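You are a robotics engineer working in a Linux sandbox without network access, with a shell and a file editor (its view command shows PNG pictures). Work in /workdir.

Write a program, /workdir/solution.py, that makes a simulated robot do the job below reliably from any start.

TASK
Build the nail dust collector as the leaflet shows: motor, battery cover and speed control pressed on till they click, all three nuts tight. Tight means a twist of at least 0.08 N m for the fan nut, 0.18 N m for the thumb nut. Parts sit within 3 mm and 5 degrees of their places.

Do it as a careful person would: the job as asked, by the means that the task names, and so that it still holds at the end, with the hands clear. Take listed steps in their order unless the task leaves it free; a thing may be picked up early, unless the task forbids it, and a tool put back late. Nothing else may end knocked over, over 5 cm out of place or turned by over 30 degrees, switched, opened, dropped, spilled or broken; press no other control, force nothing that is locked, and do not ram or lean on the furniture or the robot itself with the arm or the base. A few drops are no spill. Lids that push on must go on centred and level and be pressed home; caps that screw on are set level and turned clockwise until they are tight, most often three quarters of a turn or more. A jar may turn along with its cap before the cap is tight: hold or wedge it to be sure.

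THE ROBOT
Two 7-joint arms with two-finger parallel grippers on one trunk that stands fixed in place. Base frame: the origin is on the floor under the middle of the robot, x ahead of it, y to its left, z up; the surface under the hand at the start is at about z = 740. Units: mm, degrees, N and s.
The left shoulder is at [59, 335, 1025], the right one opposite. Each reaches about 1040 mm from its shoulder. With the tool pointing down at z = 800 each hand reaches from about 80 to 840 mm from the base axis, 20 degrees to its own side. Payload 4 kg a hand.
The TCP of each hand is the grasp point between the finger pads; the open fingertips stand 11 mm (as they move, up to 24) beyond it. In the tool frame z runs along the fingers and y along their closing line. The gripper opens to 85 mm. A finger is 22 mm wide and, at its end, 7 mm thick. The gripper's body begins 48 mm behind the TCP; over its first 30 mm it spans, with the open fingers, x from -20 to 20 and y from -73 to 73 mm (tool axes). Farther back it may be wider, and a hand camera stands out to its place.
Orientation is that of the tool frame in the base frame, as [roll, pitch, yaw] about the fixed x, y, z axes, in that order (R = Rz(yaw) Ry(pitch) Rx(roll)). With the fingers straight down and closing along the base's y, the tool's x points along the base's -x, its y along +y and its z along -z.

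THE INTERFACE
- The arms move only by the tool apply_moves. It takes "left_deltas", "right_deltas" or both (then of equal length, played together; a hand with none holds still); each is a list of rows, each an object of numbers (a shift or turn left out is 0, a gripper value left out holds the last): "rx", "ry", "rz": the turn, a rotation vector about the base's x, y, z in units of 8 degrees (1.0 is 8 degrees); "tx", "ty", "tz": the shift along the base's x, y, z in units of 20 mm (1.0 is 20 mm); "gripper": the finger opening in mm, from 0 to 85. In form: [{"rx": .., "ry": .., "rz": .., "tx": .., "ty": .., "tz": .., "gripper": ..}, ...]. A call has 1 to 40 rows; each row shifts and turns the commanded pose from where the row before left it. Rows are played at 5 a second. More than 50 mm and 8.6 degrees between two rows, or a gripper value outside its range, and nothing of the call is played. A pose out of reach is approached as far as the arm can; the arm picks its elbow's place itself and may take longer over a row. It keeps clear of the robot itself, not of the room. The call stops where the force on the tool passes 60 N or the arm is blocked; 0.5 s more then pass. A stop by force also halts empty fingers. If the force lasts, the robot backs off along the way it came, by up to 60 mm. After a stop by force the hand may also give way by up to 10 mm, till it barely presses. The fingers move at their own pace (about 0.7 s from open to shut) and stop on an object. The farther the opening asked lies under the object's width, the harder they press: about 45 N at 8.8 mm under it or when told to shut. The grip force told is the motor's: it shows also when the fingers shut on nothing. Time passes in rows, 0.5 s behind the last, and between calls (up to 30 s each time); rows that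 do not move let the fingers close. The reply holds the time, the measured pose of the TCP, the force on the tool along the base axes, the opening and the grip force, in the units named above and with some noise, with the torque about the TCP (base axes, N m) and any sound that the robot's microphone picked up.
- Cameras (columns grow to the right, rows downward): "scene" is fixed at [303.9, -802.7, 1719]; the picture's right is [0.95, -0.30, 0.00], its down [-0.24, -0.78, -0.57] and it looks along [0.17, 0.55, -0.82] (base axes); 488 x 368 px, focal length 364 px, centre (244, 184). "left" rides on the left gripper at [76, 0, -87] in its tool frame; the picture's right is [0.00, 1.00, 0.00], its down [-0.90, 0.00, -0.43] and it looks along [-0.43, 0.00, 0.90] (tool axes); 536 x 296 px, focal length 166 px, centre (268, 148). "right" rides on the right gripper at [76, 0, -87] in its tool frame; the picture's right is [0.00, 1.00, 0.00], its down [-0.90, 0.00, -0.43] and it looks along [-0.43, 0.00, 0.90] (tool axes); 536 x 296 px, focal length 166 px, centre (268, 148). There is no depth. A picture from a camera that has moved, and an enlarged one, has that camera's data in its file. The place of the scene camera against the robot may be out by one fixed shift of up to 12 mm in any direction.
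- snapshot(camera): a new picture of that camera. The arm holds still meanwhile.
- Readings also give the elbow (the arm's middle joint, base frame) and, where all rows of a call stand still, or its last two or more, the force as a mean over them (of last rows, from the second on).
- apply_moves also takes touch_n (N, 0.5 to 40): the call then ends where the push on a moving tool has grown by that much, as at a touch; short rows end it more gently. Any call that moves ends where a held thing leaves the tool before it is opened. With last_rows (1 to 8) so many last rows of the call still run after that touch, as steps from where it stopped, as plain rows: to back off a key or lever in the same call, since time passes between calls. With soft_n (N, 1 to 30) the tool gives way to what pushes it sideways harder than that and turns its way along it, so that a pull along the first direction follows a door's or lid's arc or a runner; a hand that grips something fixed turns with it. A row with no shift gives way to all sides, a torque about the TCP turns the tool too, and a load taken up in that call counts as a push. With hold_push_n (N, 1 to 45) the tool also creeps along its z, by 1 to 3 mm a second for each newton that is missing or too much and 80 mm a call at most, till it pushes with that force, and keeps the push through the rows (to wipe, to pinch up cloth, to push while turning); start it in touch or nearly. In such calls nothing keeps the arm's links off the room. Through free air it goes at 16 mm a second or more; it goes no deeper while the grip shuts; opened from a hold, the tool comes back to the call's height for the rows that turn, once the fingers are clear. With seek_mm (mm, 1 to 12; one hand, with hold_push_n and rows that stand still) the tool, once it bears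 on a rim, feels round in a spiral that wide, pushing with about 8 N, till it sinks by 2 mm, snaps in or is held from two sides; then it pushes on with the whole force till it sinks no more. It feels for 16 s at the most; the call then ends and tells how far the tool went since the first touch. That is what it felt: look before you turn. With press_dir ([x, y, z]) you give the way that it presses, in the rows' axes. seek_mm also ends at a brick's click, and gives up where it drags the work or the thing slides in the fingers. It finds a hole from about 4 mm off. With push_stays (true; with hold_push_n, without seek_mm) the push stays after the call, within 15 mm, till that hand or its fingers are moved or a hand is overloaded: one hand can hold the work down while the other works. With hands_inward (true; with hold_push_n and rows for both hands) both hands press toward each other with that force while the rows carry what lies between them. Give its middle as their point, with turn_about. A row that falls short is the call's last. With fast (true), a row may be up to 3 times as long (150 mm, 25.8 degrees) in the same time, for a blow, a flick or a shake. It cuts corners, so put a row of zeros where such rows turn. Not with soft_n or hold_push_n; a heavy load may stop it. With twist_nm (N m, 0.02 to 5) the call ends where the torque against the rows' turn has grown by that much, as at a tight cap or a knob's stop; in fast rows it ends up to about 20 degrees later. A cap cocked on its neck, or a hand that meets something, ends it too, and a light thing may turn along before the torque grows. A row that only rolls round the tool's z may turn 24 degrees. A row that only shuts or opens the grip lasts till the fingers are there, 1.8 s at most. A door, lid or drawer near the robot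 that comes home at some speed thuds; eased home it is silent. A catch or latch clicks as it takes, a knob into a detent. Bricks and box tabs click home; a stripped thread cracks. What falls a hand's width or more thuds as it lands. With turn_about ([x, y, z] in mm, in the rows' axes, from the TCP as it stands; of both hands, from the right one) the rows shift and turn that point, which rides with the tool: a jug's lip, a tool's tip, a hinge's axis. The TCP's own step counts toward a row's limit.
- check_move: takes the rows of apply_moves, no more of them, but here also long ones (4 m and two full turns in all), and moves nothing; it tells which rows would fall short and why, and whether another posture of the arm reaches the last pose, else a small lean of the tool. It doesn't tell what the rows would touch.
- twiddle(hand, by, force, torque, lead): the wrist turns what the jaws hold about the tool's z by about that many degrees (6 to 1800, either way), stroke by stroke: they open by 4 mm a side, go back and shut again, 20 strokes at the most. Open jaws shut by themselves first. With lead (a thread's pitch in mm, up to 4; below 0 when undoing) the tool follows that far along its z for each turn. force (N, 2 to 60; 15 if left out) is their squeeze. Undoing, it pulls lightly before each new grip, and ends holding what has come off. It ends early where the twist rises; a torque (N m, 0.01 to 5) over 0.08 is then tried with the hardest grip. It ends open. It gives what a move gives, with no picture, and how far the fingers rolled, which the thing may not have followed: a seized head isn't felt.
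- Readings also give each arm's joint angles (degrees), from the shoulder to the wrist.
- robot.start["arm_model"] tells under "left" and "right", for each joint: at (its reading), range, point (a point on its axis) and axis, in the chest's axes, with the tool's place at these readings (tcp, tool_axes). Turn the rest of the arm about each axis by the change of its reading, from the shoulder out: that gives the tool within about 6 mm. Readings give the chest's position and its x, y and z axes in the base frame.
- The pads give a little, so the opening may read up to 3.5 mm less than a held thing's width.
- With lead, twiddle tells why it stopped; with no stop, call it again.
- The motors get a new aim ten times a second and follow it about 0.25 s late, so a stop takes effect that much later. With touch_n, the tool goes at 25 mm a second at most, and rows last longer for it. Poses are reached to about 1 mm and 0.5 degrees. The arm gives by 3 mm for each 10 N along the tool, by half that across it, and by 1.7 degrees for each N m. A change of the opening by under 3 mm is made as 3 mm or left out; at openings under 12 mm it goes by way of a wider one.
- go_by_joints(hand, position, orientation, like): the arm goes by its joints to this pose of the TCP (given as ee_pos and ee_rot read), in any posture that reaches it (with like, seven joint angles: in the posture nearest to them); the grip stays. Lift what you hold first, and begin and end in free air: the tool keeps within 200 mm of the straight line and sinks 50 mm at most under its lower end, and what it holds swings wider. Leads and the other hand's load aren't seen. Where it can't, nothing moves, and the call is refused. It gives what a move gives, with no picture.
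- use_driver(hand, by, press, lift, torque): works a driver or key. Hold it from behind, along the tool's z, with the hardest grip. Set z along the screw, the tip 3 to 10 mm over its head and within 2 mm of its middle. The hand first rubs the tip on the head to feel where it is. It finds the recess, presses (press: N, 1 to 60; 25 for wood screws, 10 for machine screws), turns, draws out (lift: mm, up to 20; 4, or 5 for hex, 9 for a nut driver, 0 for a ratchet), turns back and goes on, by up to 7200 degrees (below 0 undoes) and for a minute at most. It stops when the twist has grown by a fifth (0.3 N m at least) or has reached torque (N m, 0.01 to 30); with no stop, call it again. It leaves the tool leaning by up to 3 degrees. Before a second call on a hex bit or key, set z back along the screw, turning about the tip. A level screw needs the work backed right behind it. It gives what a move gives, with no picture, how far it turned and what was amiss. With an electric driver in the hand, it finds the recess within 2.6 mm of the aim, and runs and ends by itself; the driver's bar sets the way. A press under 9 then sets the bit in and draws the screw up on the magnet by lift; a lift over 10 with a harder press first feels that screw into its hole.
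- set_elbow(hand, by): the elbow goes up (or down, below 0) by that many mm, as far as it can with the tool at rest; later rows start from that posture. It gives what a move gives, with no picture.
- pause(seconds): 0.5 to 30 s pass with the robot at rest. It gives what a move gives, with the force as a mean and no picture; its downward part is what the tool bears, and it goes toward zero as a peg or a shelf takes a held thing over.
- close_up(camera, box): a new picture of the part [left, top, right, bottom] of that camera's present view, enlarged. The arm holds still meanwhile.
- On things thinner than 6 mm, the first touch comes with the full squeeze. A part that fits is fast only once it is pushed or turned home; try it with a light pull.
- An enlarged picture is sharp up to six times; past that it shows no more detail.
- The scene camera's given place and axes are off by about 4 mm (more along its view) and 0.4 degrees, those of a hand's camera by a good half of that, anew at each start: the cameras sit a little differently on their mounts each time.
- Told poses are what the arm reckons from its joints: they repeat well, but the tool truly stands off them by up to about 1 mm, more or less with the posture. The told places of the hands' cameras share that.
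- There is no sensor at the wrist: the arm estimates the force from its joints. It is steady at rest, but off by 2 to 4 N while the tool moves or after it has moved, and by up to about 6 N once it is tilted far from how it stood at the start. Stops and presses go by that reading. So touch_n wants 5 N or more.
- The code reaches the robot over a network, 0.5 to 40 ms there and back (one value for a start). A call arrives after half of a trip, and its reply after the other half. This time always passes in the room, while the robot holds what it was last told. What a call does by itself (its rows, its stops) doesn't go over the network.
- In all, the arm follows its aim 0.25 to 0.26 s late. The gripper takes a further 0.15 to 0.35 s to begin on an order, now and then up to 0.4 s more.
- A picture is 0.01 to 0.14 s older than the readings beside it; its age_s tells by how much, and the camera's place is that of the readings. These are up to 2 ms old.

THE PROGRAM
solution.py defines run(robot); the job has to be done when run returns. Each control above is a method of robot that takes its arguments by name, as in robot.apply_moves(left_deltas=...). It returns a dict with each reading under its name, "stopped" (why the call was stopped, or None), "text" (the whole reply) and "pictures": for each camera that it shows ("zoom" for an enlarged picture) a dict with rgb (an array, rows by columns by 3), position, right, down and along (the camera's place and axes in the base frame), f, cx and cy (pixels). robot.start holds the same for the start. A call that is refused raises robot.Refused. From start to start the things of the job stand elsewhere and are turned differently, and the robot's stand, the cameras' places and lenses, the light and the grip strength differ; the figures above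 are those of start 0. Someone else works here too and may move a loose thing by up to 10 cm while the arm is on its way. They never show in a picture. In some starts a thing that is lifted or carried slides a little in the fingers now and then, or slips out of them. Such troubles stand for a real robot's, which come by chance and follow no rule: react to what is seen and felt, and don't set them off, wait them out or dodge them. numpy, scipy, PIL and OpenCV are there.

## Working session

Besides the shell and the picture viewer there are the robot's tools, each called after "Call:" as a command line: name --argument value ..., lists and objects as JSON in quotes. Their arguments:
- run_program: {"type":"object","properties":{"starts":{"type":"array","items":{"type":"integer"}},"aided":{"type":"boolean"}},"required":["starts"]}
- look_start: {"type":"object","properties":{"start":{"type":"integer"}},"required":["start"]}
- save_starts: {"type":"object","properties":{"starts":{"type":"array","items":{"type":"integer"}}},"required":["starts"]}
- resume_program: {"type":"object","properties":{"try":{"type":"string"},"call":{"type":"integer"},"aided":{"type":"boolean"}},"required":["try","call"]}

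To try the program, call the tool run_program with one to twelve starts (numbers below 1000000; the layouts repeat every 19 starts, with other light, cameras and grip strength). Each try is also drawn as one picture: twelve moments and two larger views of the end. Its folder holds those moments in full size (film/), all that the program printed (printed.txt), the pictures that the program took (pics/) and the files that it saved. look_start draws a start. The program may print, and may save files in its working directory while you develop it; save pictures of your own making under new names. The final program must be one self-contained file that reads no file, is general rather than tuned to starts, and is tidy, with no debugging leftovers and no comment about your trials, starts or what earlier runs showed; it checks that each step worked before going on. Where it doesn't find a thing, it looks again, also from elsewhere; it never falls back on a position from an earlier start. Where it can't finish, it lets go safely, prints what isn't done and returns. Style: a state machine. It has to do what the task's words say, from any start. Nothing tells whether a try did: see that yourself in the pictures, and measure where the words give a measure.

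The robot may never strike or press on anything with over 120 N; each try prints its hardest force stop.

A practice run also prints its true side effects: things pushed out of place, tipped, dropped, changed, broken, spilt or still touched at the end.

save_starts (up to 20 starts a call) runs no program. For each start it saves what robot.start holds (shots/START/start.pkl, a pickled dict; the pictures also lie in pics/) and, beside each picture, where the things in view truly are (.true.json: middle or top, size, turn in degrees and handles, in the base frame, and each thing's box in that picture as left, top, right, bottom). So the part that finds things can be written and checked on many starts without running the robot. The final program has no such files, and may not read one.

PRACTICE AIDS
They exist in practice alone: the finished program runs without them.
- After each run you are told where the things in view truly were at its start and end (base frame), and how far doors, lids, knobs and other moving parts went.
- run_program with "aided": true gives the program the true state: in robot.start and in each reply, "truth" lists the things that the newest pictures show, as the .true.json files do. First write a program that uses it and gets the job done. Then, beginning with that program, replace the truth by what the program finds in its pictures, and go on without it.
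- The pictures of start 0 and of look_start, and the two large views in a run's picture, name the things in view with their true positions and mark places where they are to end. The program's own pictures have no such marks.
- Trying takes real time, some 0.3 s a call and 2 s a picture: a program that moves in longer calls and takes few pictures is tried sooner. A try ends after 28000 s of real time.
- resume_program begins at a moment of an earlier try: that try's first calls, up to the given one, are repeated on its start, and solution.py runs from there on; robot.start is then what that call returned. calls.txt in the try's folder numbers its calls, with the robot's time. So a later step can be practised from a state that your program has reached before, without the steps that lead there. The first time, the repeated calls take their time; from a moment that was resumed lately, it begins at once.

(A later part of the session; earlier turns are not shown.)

View /workdir/v/a.png

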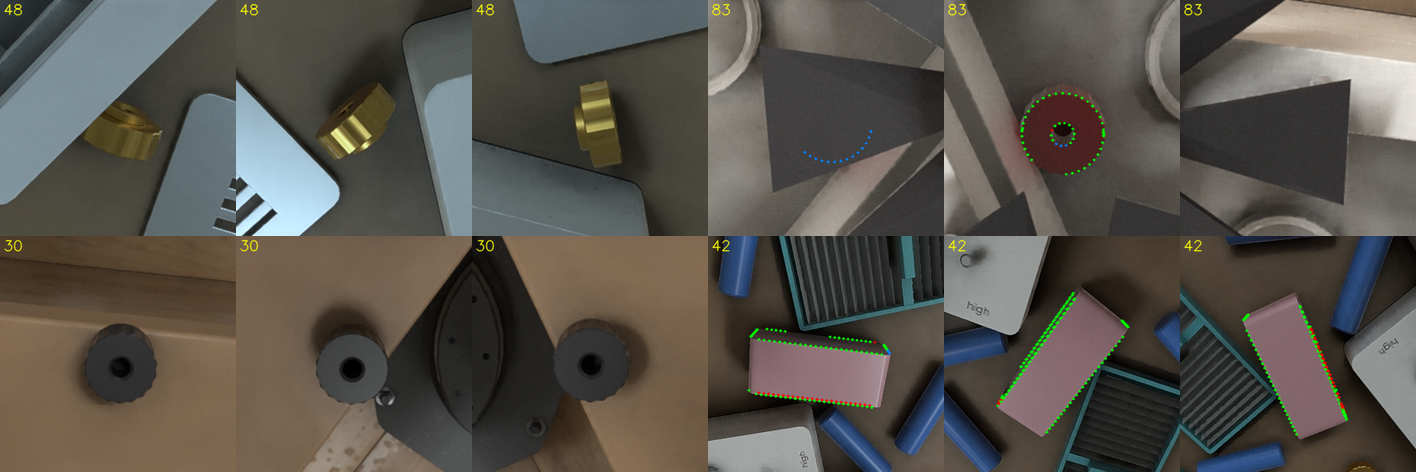

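```bash
cd /workdir && ls -la src v | head -60 && wc -l src/*.py && cat build.sh
```

```text
src:
total 164
drwxr-xr-x 2 agent agent  4096 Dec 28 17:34 .
drwxr-xr-x 8 agent agent  4096 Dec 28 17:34 ..
-rw-r--r-- 1 agent agent  6730 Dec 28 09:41 a_core.py
-rw-r--r-- 1 agent agent  7374 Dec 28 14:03 a_geometry.py
-rw-r--r-- 1 agent agent 14483 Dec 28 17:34 b_shapes.py
-rw-r--r-- 1 agent agent  8466 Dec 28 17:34 c2_detect.py
-rw-r--r-- 1 agent agent  6361 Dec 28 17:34 c3_examine.py
-rw-r--r-- 1 agent agent  9985 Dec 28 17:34 c_vision.py
-rw-r--r-- 1 agent agent  8534 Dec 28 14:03 d_arm.py
-rw-r--r-- 1 agent agent  4855 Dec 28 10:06 dev_bot.py
-rw-r--r-- 1 agent agent  4501 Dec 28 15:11 dev_drop.py
-rw-r--r-- 1 agent agent  1088 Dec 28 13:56 dev_exp.py
-rw-r--r-- 1 agent agent  4968 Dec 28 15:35 dev_job.py
-rw-r--r-- 1 agent agent  1366 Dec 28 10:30 dev_put.py
-rw-r--r-- 1 agent agent  3078 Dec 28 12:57 dev_shim.py
-rw-r--r-- 1 agent agent  1073 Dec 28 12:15 dev_standin.py
-rw-r--r-- 1 agent agent   659 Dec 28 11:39 dev_truth.py
-rw-r--r-- 1 agent agent 11672 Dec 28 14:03 e_plan.py
-rw-r--r-- 1 agent agent 20980 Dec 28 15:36 f_job.py

v:
total 131764
drwxr-xr-x 4 agent agent      4096 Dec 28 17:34 .
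drwxr-xr-x 8 agent agent      4096 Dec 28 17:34 ..
-rw-r--r-- 1 agent agent    841662 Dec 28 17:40 a.png
-rw-r--r-- 1 agent agent    517126 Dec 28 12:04 b.png
-rw-r--r-- 1 agent agent   1299783 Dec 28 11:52 c.png
-rw-r--r-- 1 agent agent     89472 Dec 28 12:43 det.pkl
-rw-r--r-- 1 agent agent 132123445 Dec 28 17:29 drops.pkl
-rw-r--r-- 1 agent agent       293 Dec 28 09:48 mount.pkl
-rw-r--r-- 1 agent agent      1198 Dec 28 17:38 o1.txt
-rw-r--r-- 1 agent agent      1316 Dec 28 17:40 o2.txt
-rw-r--r-- 1 agent agent      2212 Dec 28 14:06 p1.txt
-rw-r--r-- 1 agent agent      1708 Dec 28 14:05 p2.txt
-rw-r--r-- 1 agent agent       638 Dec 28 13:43 snaps.py
drwxr-xr-x 2 agent agent      4096 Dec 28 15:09 src_v3
drwxr-xr-x 2 agent agent      4096 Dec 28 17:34 src_v3b
-rw-r--r-- 1 agent agent       787 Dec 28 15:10 strokes.py
   189 src/a_core.py
   199 src/a_geometry.py
   376 src/b_shapes.py
   158 src/c2_detect.py
   119 src/c3_examine.py
   210 src/c_vision.py
   191 src/d_arm.py
    79 src/dev_bot.py
    67 src/dev_drop.py
    17 src/dev_exp.py
    75 src/dev_job.py
    24 src/dev_put.py
    50 src/dev_shim.py
    23 src/dev_standin.py
     7 src/dev_truth.py
   271 src/e_plan.py
   457 src/f_job.py
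  2512 total
#!/bin/bash
# build.sh dev|standin|final [extra python line]
cd /workdir/src
CORE="a_geometry.py b_shapes.py c_vision.py"
[ -f c2_detect.py ] && [ $1 != standin ] && CORE="$CORE c2_detect.py"
CORE="$CORE d_arm.py e_plan.py f_job.py"
case $1 in
 final) cat $CORE > ../solution.py;;
 dev) cat $CORE dev_truth.py dev_shim.py dev_job.py > ../solution.py;;
 drop) cat $CORE dev_truth.py dev_shim.py dev_job.py dev_drop.py > ../solution.py;;
 exp) cat $CORE dev_truth.py dev_shim.py dev_exp.py > ../solution.py;;
esac
[ -n "$2" ] && echo "$2" >> ../solution.py
cd ..; python3 -c "import ast;ast.parse(open('solution.py').read())" && python3 -c "import solution" && wc -l solution.py; python3 -m pyflakes solution.py 2>/dev/null; true
```

```bash
cd /workdir && cat src/a_geometry.py src/b_shapes.py
```

```text
"""Builds the nail dust collector with two arms and their hand cameras.

Every thing on the table has a small solid model. The models are fitted to the
edges in the hand cameras' pictures, which tells where a part lies, how it sits
in the fingers and where the housing stands. A state machine takes the parts in
the leaflet's order through finding, grasping, placing, fastening and checking.
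Units are mm, degrees, N and N m, in the robot's base frame.
"""

import enum
import functools
import itertools
import math
from dataclasses import dataclass

import cv2
import numpy as np
from scipy.spatial import ConvexHull
from scipy.spatial.transform import Rotation

HANDS = ("left", "right")
UP = np.array([0.0, 0.0, 1.0])
TABLE = 740.0


# ----------------------------------------------------------------------------
# Geometry
# ----------------------------------------------------------------------------

def vec(*values):
    return np.array(values, float)


def norm(v):
    return float(np.linalg.norm(v))


def unit(v):
    return v / np.maximum(np.linalg.norm(v, axis=-1, keepdims=True), 1e-9)


def wrap(angle, period=360.0):
    """The equivalent angle nearest to zero."""
    return (angle + period / 2) % period - period / 2


def rot_z(degrees):
    c, s = math.cos(math.radians(degrees)), math.sin(math.radians(degrees))
    return np.array([[c, -s, 0.0], [s, c, 0.0], [0.0, 0.0, 1.0]])


def rot_y(degrees):
    c, s = math.cos(math.radians(degrees)), math.sin(math.radians(degrees))
    return np.array([[c, 0.0, s], [0.0, 1.0, 0.0], [-s, 0.0, c]])


def from_rotvec(degrees):
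    return Rotation.from_rotvec(degrees, degrees=True).as_matrix()


def to_rotvec(matrix):
    return Rotation.from_matrix(matrix).as_rotvec(degrees=True)


def orthonormal(matrix):
    """The rotation nearest to a matrix."""
    u, _, vt = np.linalg.svd(matrix)
    return u @ vt


def heading(v):
    return math.degrees(math.atan2(v[1], v[0]))


def tool_down(yaw, lean=0.0):
    """Tool axes with the camera on the side `yaw`; a lean lifts that side."""
    return rot_z(yaw) @ np.diag([1.0, -1.0, -1.0]) @ rot_y(lean)


class Pose:
    """A rigid transform."""

    def __init__(self, p=(0.0, 0.0, 0.0), R=None):
        self.p = np.array(p, float)
        self.R = np.eye(3) if R is None else np.array(R, float)

    def __matmul__(self, other):
        return Pose(self.p + self.R @ other.p, self.R @ other.R)

    def __call__(self, points):
        return np.asarray(points, float) @ self.R.T + self.p

    def inverse(self):
        return Pose(-self.R.T @ self.p, self.R.T)

    def shifted(self, by):
        return Pose(self.p + by, self.R)

    def raised(self, by):
        return self.shifted(UP * by)

    def at_height(self, z):
        return self.raised(z - self.p[2])

    @property
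    def yaw(self):
        return heading(self.R[:, 0])

    @property
    def tilt(self):
        return math.degrees(math.acos(np.clip(self.R[2, 2], -1, 1)))


def upright(x, y, z, yaw=0.0):
    return Pose((x, y, z), rot_z(yaw))


class Kinematics:
    """Closed-form postures of one arm, close enough to choose among them."""

    def __init__(self, start, hand):
        model = start["arm_model"][hand]
        points = np.array(model["point"], float)
        self.shoulder = vec(*points[0][:2], points[1][2]) + start["chest position"]
        self.upper = norm(points[3] - points[1])
        self.fore = norm(points[5] - points[3])
        self.hand = norm(np.array(model["tcp"]) - points[5])
        self.limits = np.array(model["range"], float)
        self.side = -float(np.sign(model["axis"][0][2]))

    def tool(self, q):
        """The tool's pose at these joint angles."""
        s = self.side
        upper = rot_z(-s * q[0]) @ rot_y(q[1]) @ rot_z(s * q[2])
        fore = upper @ rot_y(q[3])
        R = fore @ rot_z(s * q[4]) @ rot_y(q[5]) @ rot_z(s * q[6] + 180)
        return Pose(self.shoulder + upper[:, 2] * self.upper + fore[:, 2] * self.fore + R[:, 2] * self.hand, R)

    def postures(self, tool, third_joint=0.0):
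        """Elbow-up joint angles for this pose that keep off the joints' ends and the other arm."""
        wrist = tool.p - self.hand * tool.R[:, 2]
        other = self.shoulder * vec(1, -1, 1)
        if min(norm((point - other)[:2]) for point in (wrist, tool.p)) < 340:
            return
        wrist = wrist - self.shoulder
        cosine = (wrist @ wrist - self.upper ** 2 - self.fore ** 2) / (2 * self.upper * self.fore)
        elbow, s = math.degrees(math.acos(np.clip(cosine, -1, 1))), self.side
        if not 19 < elbow < self.limits[3, 1] - 1:
            return
        for swivel in s * third_joint + vec(0, 20, -20, 40, -40):
            v = rot_z(swivel) @ (vec(0, 0, self.upper) + rot_y(elbow) @ vec(0, 0, self.fore))
            ahead = wrist[0] ** 2 + wrist[1] ** 2 - v[1] ** 2
            if ahead <= 0:
                continue
            lift = heading((wrist[2], math.sqrt(ahead))) - heading((v[2], v[0]))
            swing = heading(wrist) - heading((math.sqrt(ahead), v[1]))
            m = (rot_z(swing) @ rot_y(lift) @ rot_z(swivel) @ rot_y(elbow)).T @ tool.R
            bend = math.degrees(math.acos(np.clip(m[2, 2], -1, 1)))
            twist, roll = heading(m[:, 2]), heading((-m[2, 0], m[2, 1])) - 180
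            for flip in (0, 180):
                q = wrap(vec(-s * swing, lift, s * swivel, elbow, s * twist + flip,
                             -bend if flip else bend, s * roll + flip))
                if abs(q[4]) < 125 and np.all(np.abs(q) < self.limits[:, 1] - (8, 8, 8, 0, 8, 4, 10)):
                    yield q

    def reaches(self, tool):
        return next(self.postures(tool), None) is not None

    def nearest(self, tool, q, third_joint=0.0):
        """The posture for this pose that takes the least wrist motion from q."""
        return min(self.postures(tool, third_joint), default=None,
                   key=lambda other: norm((other - q)[4:6]) + 3 * abs(other[2] - third_joint))

    def path(self, start, end, splits=3):
        """Postures up to `end` between which the tool keeps near a straight line."""
        tools = [self.tool(q) for q in np.linspace(start, end, 9)]
        points = np.array([tool.p for tool in tools])
        chord = np.linspace(points[0], points[-1], 25)
        stray = np.linalg.norm(points[:, None] - chord, axis=2).min(1).max()
        if splits and (stray > 90 or points[:, 2].min() < chord[:, 2].min() - 12):
            halfway, pose = (start + end) / 2, self.within_reach(Pose(chord[12], tools[4].R))
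            middle = self.nearest(pose, halfway, halfway[2]) if pose else None
            if middle is not None:
                return self.path(start, middle, splits - 1) + self.path(middle, end, splits - 1)
        return [end]

    def within_reach(self, tool, pivot=None):
        """The pose, leaned about the TCP or a pivot as far as it takes, or None."""
        pivot = tool.p if pivot is None else pivot
        axis = rot_z(self.azimuth(tool.p)) @ vec(0, -1, 0)
        for lean in sorted(range(48, -49, -4), key=abs):
            turn = from_rotvec(axis * lean)
            leaned = Pose(pivot + turn @ (tool.p - pivot), turn @ tool.R)
            if self.reaches(leaned):
                return leaned
        return None

    def azimuth(self, point):
        return heading(np.asarray(point)[:2] - self.shoulder[:2])


# ----------------------------------------------------------------------------
# Solid models
# ----------------------------------------------------------------------------

def spaced(a, b, spacing):
    """Evenly spaced points between a and b, the ends left out."""
    count = max(1, round(norm(b - a) / spacing))
    return a + (b - a) * ((np.arange(count) + 0.5) / count)[:, None]


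def ring(radius, count, centre=(0.0, 0.0)):
    angles = np.arange(count) * 2 * np.pi / count
    return np.column_stack([np.cos(angles), np.sin(angles)]) * radius + centre


def rectangle(half_x, half_y, centre=(0.0, 0.0)):
    return vec((1, 1), (-1, 1), (-1, -1), (1, -1)) * (half_x, half_y) + centre


def level(outline, z):
    return np.column_stack([outline, np.full(len(outline), z)])


class Shape:
    """Convex blocks, which collide and hide things, and the edges a camera sees.

    An edge point with a radius stands for the outline of a rounded surface,
    which lies that far beside it as seen from the camera.
    """

    def __init__(self, spacing=2.5):
        self.spacing = spacing
        self.blocks, self.opaque, self.opaque_corners = [], [], []
        self.cloud = np.zeros((0, 3))
        self.edges = np.zeros((0, 7))

    def block(self, *layers, opaque=True):
        """The convex solid through these outlines, given with their heights."""
        outlines = [level(outline, z) for outline, z in layers]
        corners = np.vstack(outlines)
        self.blocks.append(np.unique(ConvexHull(corners).equations.round(5), axis=0))
        if opaque:
            self.opaque.append(self.blocks[-1])
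            self.opaque_corners.append(corners)
        rims = [pair for o in outlines for pair in zip(o, np.roll(o, 1, 0))]
        posts = [pair for a, b in zip(outlines, outlines[1:]) for pair in zip(a, b)]
        between = [spaced(a, b, 8) for a, b in rims + posts if norm(b - a) > 8]
        self.cloud = np.vstack([self.cloud, corners, *between])
        return self

    def prism(self, outline, bottom, top, opaque=True):
        return self.block((outline, bottom), (outline, top), opaque=opaque)

    def _add_edges(self, points, tangents, radius):
        tangents = np.broadcast_to(tangents, points.shape)
        rows = np.column_stack([points, tangents, np.full(len(points), radius)])
        self.edges = np.vstack([self.edges, rows])
        return self

    def line(self, a, b, radius=0.0):
        a, b = vec(*a), vec(*b)
        for side in {radius, -radius}:
            self._add_edges(spaced(a, b, self.spacing), unit(b - a), side)
        return self

    def loop(self, outline, z, corner=1.0, radius=0.0):
        """The sides of a level polygon, short of its rounded corners."""
        points = level(outline, z)
        for a, b in zip(points, np.roll(points, -1, 0)):
            inset = unit(b - a) * corner
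            self.line(a + inset, b - inset, radius)
        return self

    def circle(self, radius, z, centre=(0.0, 0.0)):
        count = max(14, round(2 * np.pi * radius / self.spacing))
        tangents = level(ring(1, count), 0) @ rot_z(90).T
        return self._add_edges(level(ring(radius, count, centre), z), tangents, 0.0)

    def cylinder(self, radius, bottom, top, centre=(0.0, 0.0)):
        """A round block with the outlines of its sides."""
        self.prism(ring(radius, 16, centre), bottom, top)
        return self.line((*centre, bottom + 1), (*centre, top - 1), radius)

    def radius(self):
        return float(np.linalg.norm(self.cloud, axis=1).max())

    def middle(self):
        return (self.cloud.min(0) + self.cloud.max(0)) / 2 * UP

    def distance(self, points):
        """How far the points are from the solid at least."""
        return np.min([(points @ b[:, :3].T + b[:, 3]).max(1) for b in self.blocks], 0)

    def hides(self, points, eye, grow):
        """Whether the solid, grown by that much, lies between points and eye."""
        hidden = np.zeros(len(points), bool)
        for planes in self.opaque:
            near = points @ planes[:, :3].T + planes[:, 3] - grow
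            far = planes[:, :3] @ eye + planes[:, 3] - grow
            with np.errstate(divide="ignore", invalid="ignore"):
                crossing = near / (near - far)
            enter = np.where(near > 0, np.where(far > 0, 2.0, crossing), 0.0).max(1)
            leave = np.where((near <= 0) & (far > 0), crossing, 1.0).min(1)
            hidden |= enter < leave
        return hidden


@dataclass(eq=False)
class Body:
    """A shape at a pose."""
    shape: Shape
    pose: Pose

    @property
    def cloud(self):
        return self.pose(self.shape.cloud)

    @property
    def middle(self):
        return self.pose(self.shape.middle)

    def could_hide(self, points, eye):
        rays, middle = points - eye, self.pose.p - eye
        along = np.clip(rays @ middle / np.sum(rays * rays, 1), 0, 1)
        return np.linalg.norm(rays * along[:, None] - middle, axis=1).min() < self.shape.radius + 2

    @property
    def bottom(self):
        return float(self.cloud[:, 2].min())

    @property
    def top(self):
        return float(self.cloud[:, 2].max())

    def hides(self, points, eye, grow):
        local = self.pose.inverse()
        return self.shape.hides(local(points), local(eye), grow)

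    def gap(self, others, enough=25.0):
        """The least distance to these bodies, counted up to `enough`."""
        cloud, gap = self.cloud, enough
        for other in others:
            near = cloud[np.linalg.norm(cloud - other.pose.p, axis=1) < other.shape.radius + gap]
            if len(near):
                gap = min(gap, other.shape.distance(other.pose.inverse()(near)).min(),
                          self.shape.distance(self.pose.inverse()(other.cloud)).min())
        return float(gap)


def fingertip(opening):
    """How far the fingertips stand beyond the TCP; they swing on a linkage."""
    sideways = 37.6 - (85 - opening) / 2
    return 11 + 13 * (math.sqrt(57.15 ** 2 - sideways ** 2) - 43.04) / 14.1


@functools.lru_cache(maxsize=None)
def hand_shape(opening):
    """The gripper with its camera and wrist, in the tool frame."""
    shape, tip, half = Shape(), fingertip(opening), opening / 2
    for side in (1, -1):
        def section(half_x, inner, outer):
            return rectangle(half_x, (outer - inner) / 2, (0, side * (half + (inner + outer) / 2)))
        shape.block((section(11, 0, 7), tip), (section(11, 0, 14), tip - 35))
        shape.block((section(14, 0, 14), tip - 35), (section(19, 0, 32), tip - 45),
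                    (section(19, 0, 32), -48))
    shape.prism(rectangle(20, 61 + opening / 7), -78, -48)
    shape.prism(ring(46, 8), -310, -78)
    return shape.prism(rectangle(33, 28, (70, 0)), -130, -86, opaque=False)


def housing_shape():
    """Origin under the chamber's middle, x to the back, the deck toward -y."""
    shape = Shape(5.0)
    for side in (1, -1):
        shape.prism(rectangle(3.2, 86, (side * 71.8, 0)), 0, 83)
        shape.prism(rectangle(75, 8.1, (0, side * 77.9)), 0, 83)
        shape.prism(ring(2.7, 6, (0, side * 78)), 83, 96.5).circle(2.2, 96.5, (0, side * 78))
        shape.prism(ring(3, 6, (-102, side * 50)), 52, 62.5).circle(2.8, 62.5, (-102, side * 50))
    shape.prism(rectangle(75, 86), 0, 6)
    shape.prism(rectangle(75, 35, (0, -121)), 0, 42)
    shape.prism(rectangle(25, 86, (-100, 0)), 0, 52)
    shape.prism(rectangle(37.3, 13.25, (24, -124)), 42, 48)
    shape.loop(rectangle(75, 86), 82.6, 8).loop(rectangle(68.6, 69.8), 82.6, 4)
    shape.line((-66, -156, 41.6), (66, -156, 41.6))
    shape.line((-125, -77, 51.6), (-125, 77, 51.6))
    for side in (1, -1):
        shape.line((side * 75, -147, 41.6), (side * 75, -94, 41.6))
        shape.line((-116, side * 86, 51.6), (-83, side * 86, 51.6))
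    shape.loop(rectangle(37.3, 13.25, (24, -124)), 47.6, 3)
    for x in (0, 24, 48):
        shape.circle(9.4, 47.4, (x, -124))
    return shape


def motor_shape():
    shape = Shape().cylinder(18, 0, 18).cylinder(2.8, 18, 43)
    return shape.circle(18, 1).circle(17.4, 18).circle(13.9, 18).circle(2.8, 42.6)


def fan_shape():
    shape = Shape().cylinder(14.8, 0, 16.8)
    for blade in range(7):
        corners = vec((22, 6.2, 7), (52.6, 14.3, 7.3), (52.9, -16.2, 0.9), (22, -8.7, 0.5))
        corners = corners @ rot_z(blade * 360 / 7).T
        shape.block((corners[:2, :2], 7.3), (corners[:2, :2], 6), (corners[2:, :2], 0), (corners[2:, :2], 1.3))
        for a, b in zip(corners, corners[1:]):
            shape.line(a, b)
    return shape.circle(14.8, 16.8).circle(4.3, 16.8)


def nut_shape(height, collar):
    shape = Shape(2.0).cylinder(12.5, collar, height)
    if collar:
        shape.prism(ring(6.8, 16), 0, collar).circle(6.8, 0)
    return shape.circle(12.35, height).circle(3.5, height).circle(12.5, collar + 0.2).circle(3.5, 0)


def battery_shape():
    return Shape().cylinder(9, 0, 64).circle(9, 63).circle(7, 63.9).circle(9, 0.9)


def box_shape(half_x, half_y, height):
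    outline = rectangle(half_x, half_y)
    return Shape(3.0).prism(outline, 0, height).loop(outline, height, 4).loop(outline, 0, 4)


def cover_shape():
    return box_shape(41, 17, 33).loop(rectangle(38, 14), 0, 2)


def knob_shape():
    return Shape(2.0).cylinder(12, 0, 16.4).circle(11.3, 16.4).circle(12, 0.2).circle(3.5, 0)


def filter_shape():
    frame, tab = rectangle(34, 67.5), rectangle(15.8, 3)
    shape = Shape(4.0).prism(frame, 0, 13.5).prism(tab, 13.5, 24.5)
    for side in (1, -1):
        shape.loop(rectangle(31, 30.7, (0, side * 33.7)), 13.5, 2)
    return shape.loop(frame, 13.5, 3).loop(frame, 0.2, 3).loop(rectangle(31, 64.5), 0, 2).loop(tab, 24.5)


def grille_shape():
    plate, tab = rectangle(86, 75), rectangle(15.8, 3)
    shape = Shape(4.0).prism(plate, 0, 2.9).prism(tab, 2.9, 15.2).loop(plate, 2.9, 8).loop(tab, 15.2)
    return shape.circle(3.4, 2.9, (78, 0)).circle(3.4, 2.9, (-78, 0))


def pad_shape():
    shape = Shape(3.0).block((rectangle(75, 22), 0), (rectangle(75, 22), 15),
                             (rectangle(72, 19), 25), (rectangle(63, 10), 31))
    shape.line((-62, 0, 15), (62, 0, 15), 22.2)
    for side in (1, -1):
        shape.line((side * 53, -10, 15), (side * 53, 10, 15), 22.2)
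    return shape.loop(rectangle(75, 22), 1.5, 12)


def rack_shape():
    shape = box_shape(58, 20, 21.8)
    for x in (-38, 0, 38):
        shape.circle(10, 21.8, (x, 0))
    return shape


def leaflet_shape():
    """The slope of the leaflet's board, origin at the middle of its lower edge."""
    shape = Shape(6.0).block((rectangle(97, 210, (97, 0)), 0), (rectangle(5, 210, (189, 0)), 265))
    for side in (1, -1):
        shape.line((0, side * 210, 1), (62, side * 210, 90))
    return shape.line((0, -210, 1), (0, 210, 1))


@dataclass(eq=False)
class Kind:
    """A sort of thing, with its colours and the range of turns that have to be told apart.

    The fingers close on its `width` along its y axis, `tips` above its foot.
    Where that cannot be done, a `stem` gives another width and height.
    """
    name: str
    shape: Shape
    colours: set
    turn: float = 180.0
    width: float = 0.0
    tips: float = 0.0
    stem: tuple = ()

    @property
    def round(self):
        return self.turn < 180

    @property
    def attitudes(self):
        """The ways in which it may rest on the table."""
        return (np.eye(3), rot_y(90)) if self in (MOTOR, BATTERY) else (np.eye(3),)

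    @property
    def shoulder(self):
        """The opening of the fingers and the height at which their tips can press on it."""
        return {MOTOR: (14, 18), FAN: (14, 17)}.get(self, (0, self.shape.cloud[:, 2].max()))

    @property
    def spins(self):
        """The turns about its axis in which it may be gripped or put in."""
        return range(0, 360, 15 if self.round else 180)


class Thing(Body):
    """A thing of some kind at a pose."""

    def __init__(self, kind, pose):
        super().__init__(kind.shape, pose)
        self.kind = kind

    @property
    def frame(self):
        """Level axes in its middle."""
        return Pose(self.middle)

    def play(self, shift, turn):
        """Its freedom in those axes while it rests on a level surface."""
        return shift, shift, 0, 0, 0, turn if self.kind.turn or abs(self.pose.R[2, 2]) < 0.95 else 0


HOUSING = Kind("housing", housing_shape(), {"grey"}, 360)
RACK = Kind("battery rack", rack_shape(), {"wood", "gold"})
LEAFLET = Kind("leaflet", leaflet_shape(), {"grey", "pink", "teal", "blue", "red", "gold"}, 50)
MOTOR = Kind("fan motor", motor_shape(), {"grey", "gold"}, 0, 36, 8, (5.6, 26))
FAN = Kind("fan wheel", fan_shape(), {"grey"}, 360 / 7, 30, 9)
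FAN_NUT = Kind("fan nut", nut_shape(11, 0), {"red"}, 0, 25, 2.5)
BATTERY = Kind("battery", battery_shape(), {"blue"}, 0, 18, 51)
COVER = Kind("battery cover", cover_shape(), {"pink"}, 180, 34, 15)
KNOB = Kind("speed control", knob_shape(), {"grey"}, 0, 24, 4)
FILTER = Kind("filter", filter_shape(), {"teal"}, 180, 6, 15.5)
GRILLE = Kind("grille", grille_shape(), {"grey"}, 180, 6, 5)
THUMB_NUT = Kind("thumb nut", nut_shape(11.6, 3), {"gold", "wood"}, 0, 25, 2.5)
PAD = Kind("wrist pad", pad_shape(), {"pink"}, 180, 43, 19)


@dataclass(eq=False)
class Step:
    """One part's place in the housing.

    Above that place its foot meets what guides it at `entry` and comes to
    `rest`. There it is let go, pressed till it clicks or screwed down. A part
    that `sinks` is let go above its place, where the fingers cannot follow it.
    """
    kind: Kind
    place: Pose
    entry: float
    rest: float = 0.0
    clicks: bool = False
    screws: bool = False
    sinks: bool = False


STEPS = (
    Step(MOTOR, upright(0, 0, 6), 6, 1.4, clicks=True),
    Step(FAN, upright(0, 0, 24), 26),
    Step(FAN_NUT, upright(0, 0, 41), 9, 6.5, screws=True),
    Step(BATTERY, upright(48, -124, 5), 43),
    Step(BATTERY, upright(24, -124, 5), 43),
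    Step(BATTERY, upright(0, -124, 5), 43),
    Step(COVER, upright(24, -124, 42), 28, 5.5, clicks=True),
    Step(KNOB, upright(-47, -124, 42), 10, 1.3, clicks=True),
    Step(FILTER, upright(0, 34.7, 56, 90), 27),
    Step(FILTER, upright(0, -34.7, 56, 90), 27),
    Step(GRILLE, upright(0, 0, 83, 90), 14),
    Step(THUMB_NUT, upright(0, 78, 86), 11, 6.4, screws=True),
    Step(THUMB_NUT, upright(0, -78, 86), 11, 6.4, screws=True),
    Step(PAD, upright(-101.5, 0, 52, 90), 17, 17, sinks=True),
)
```

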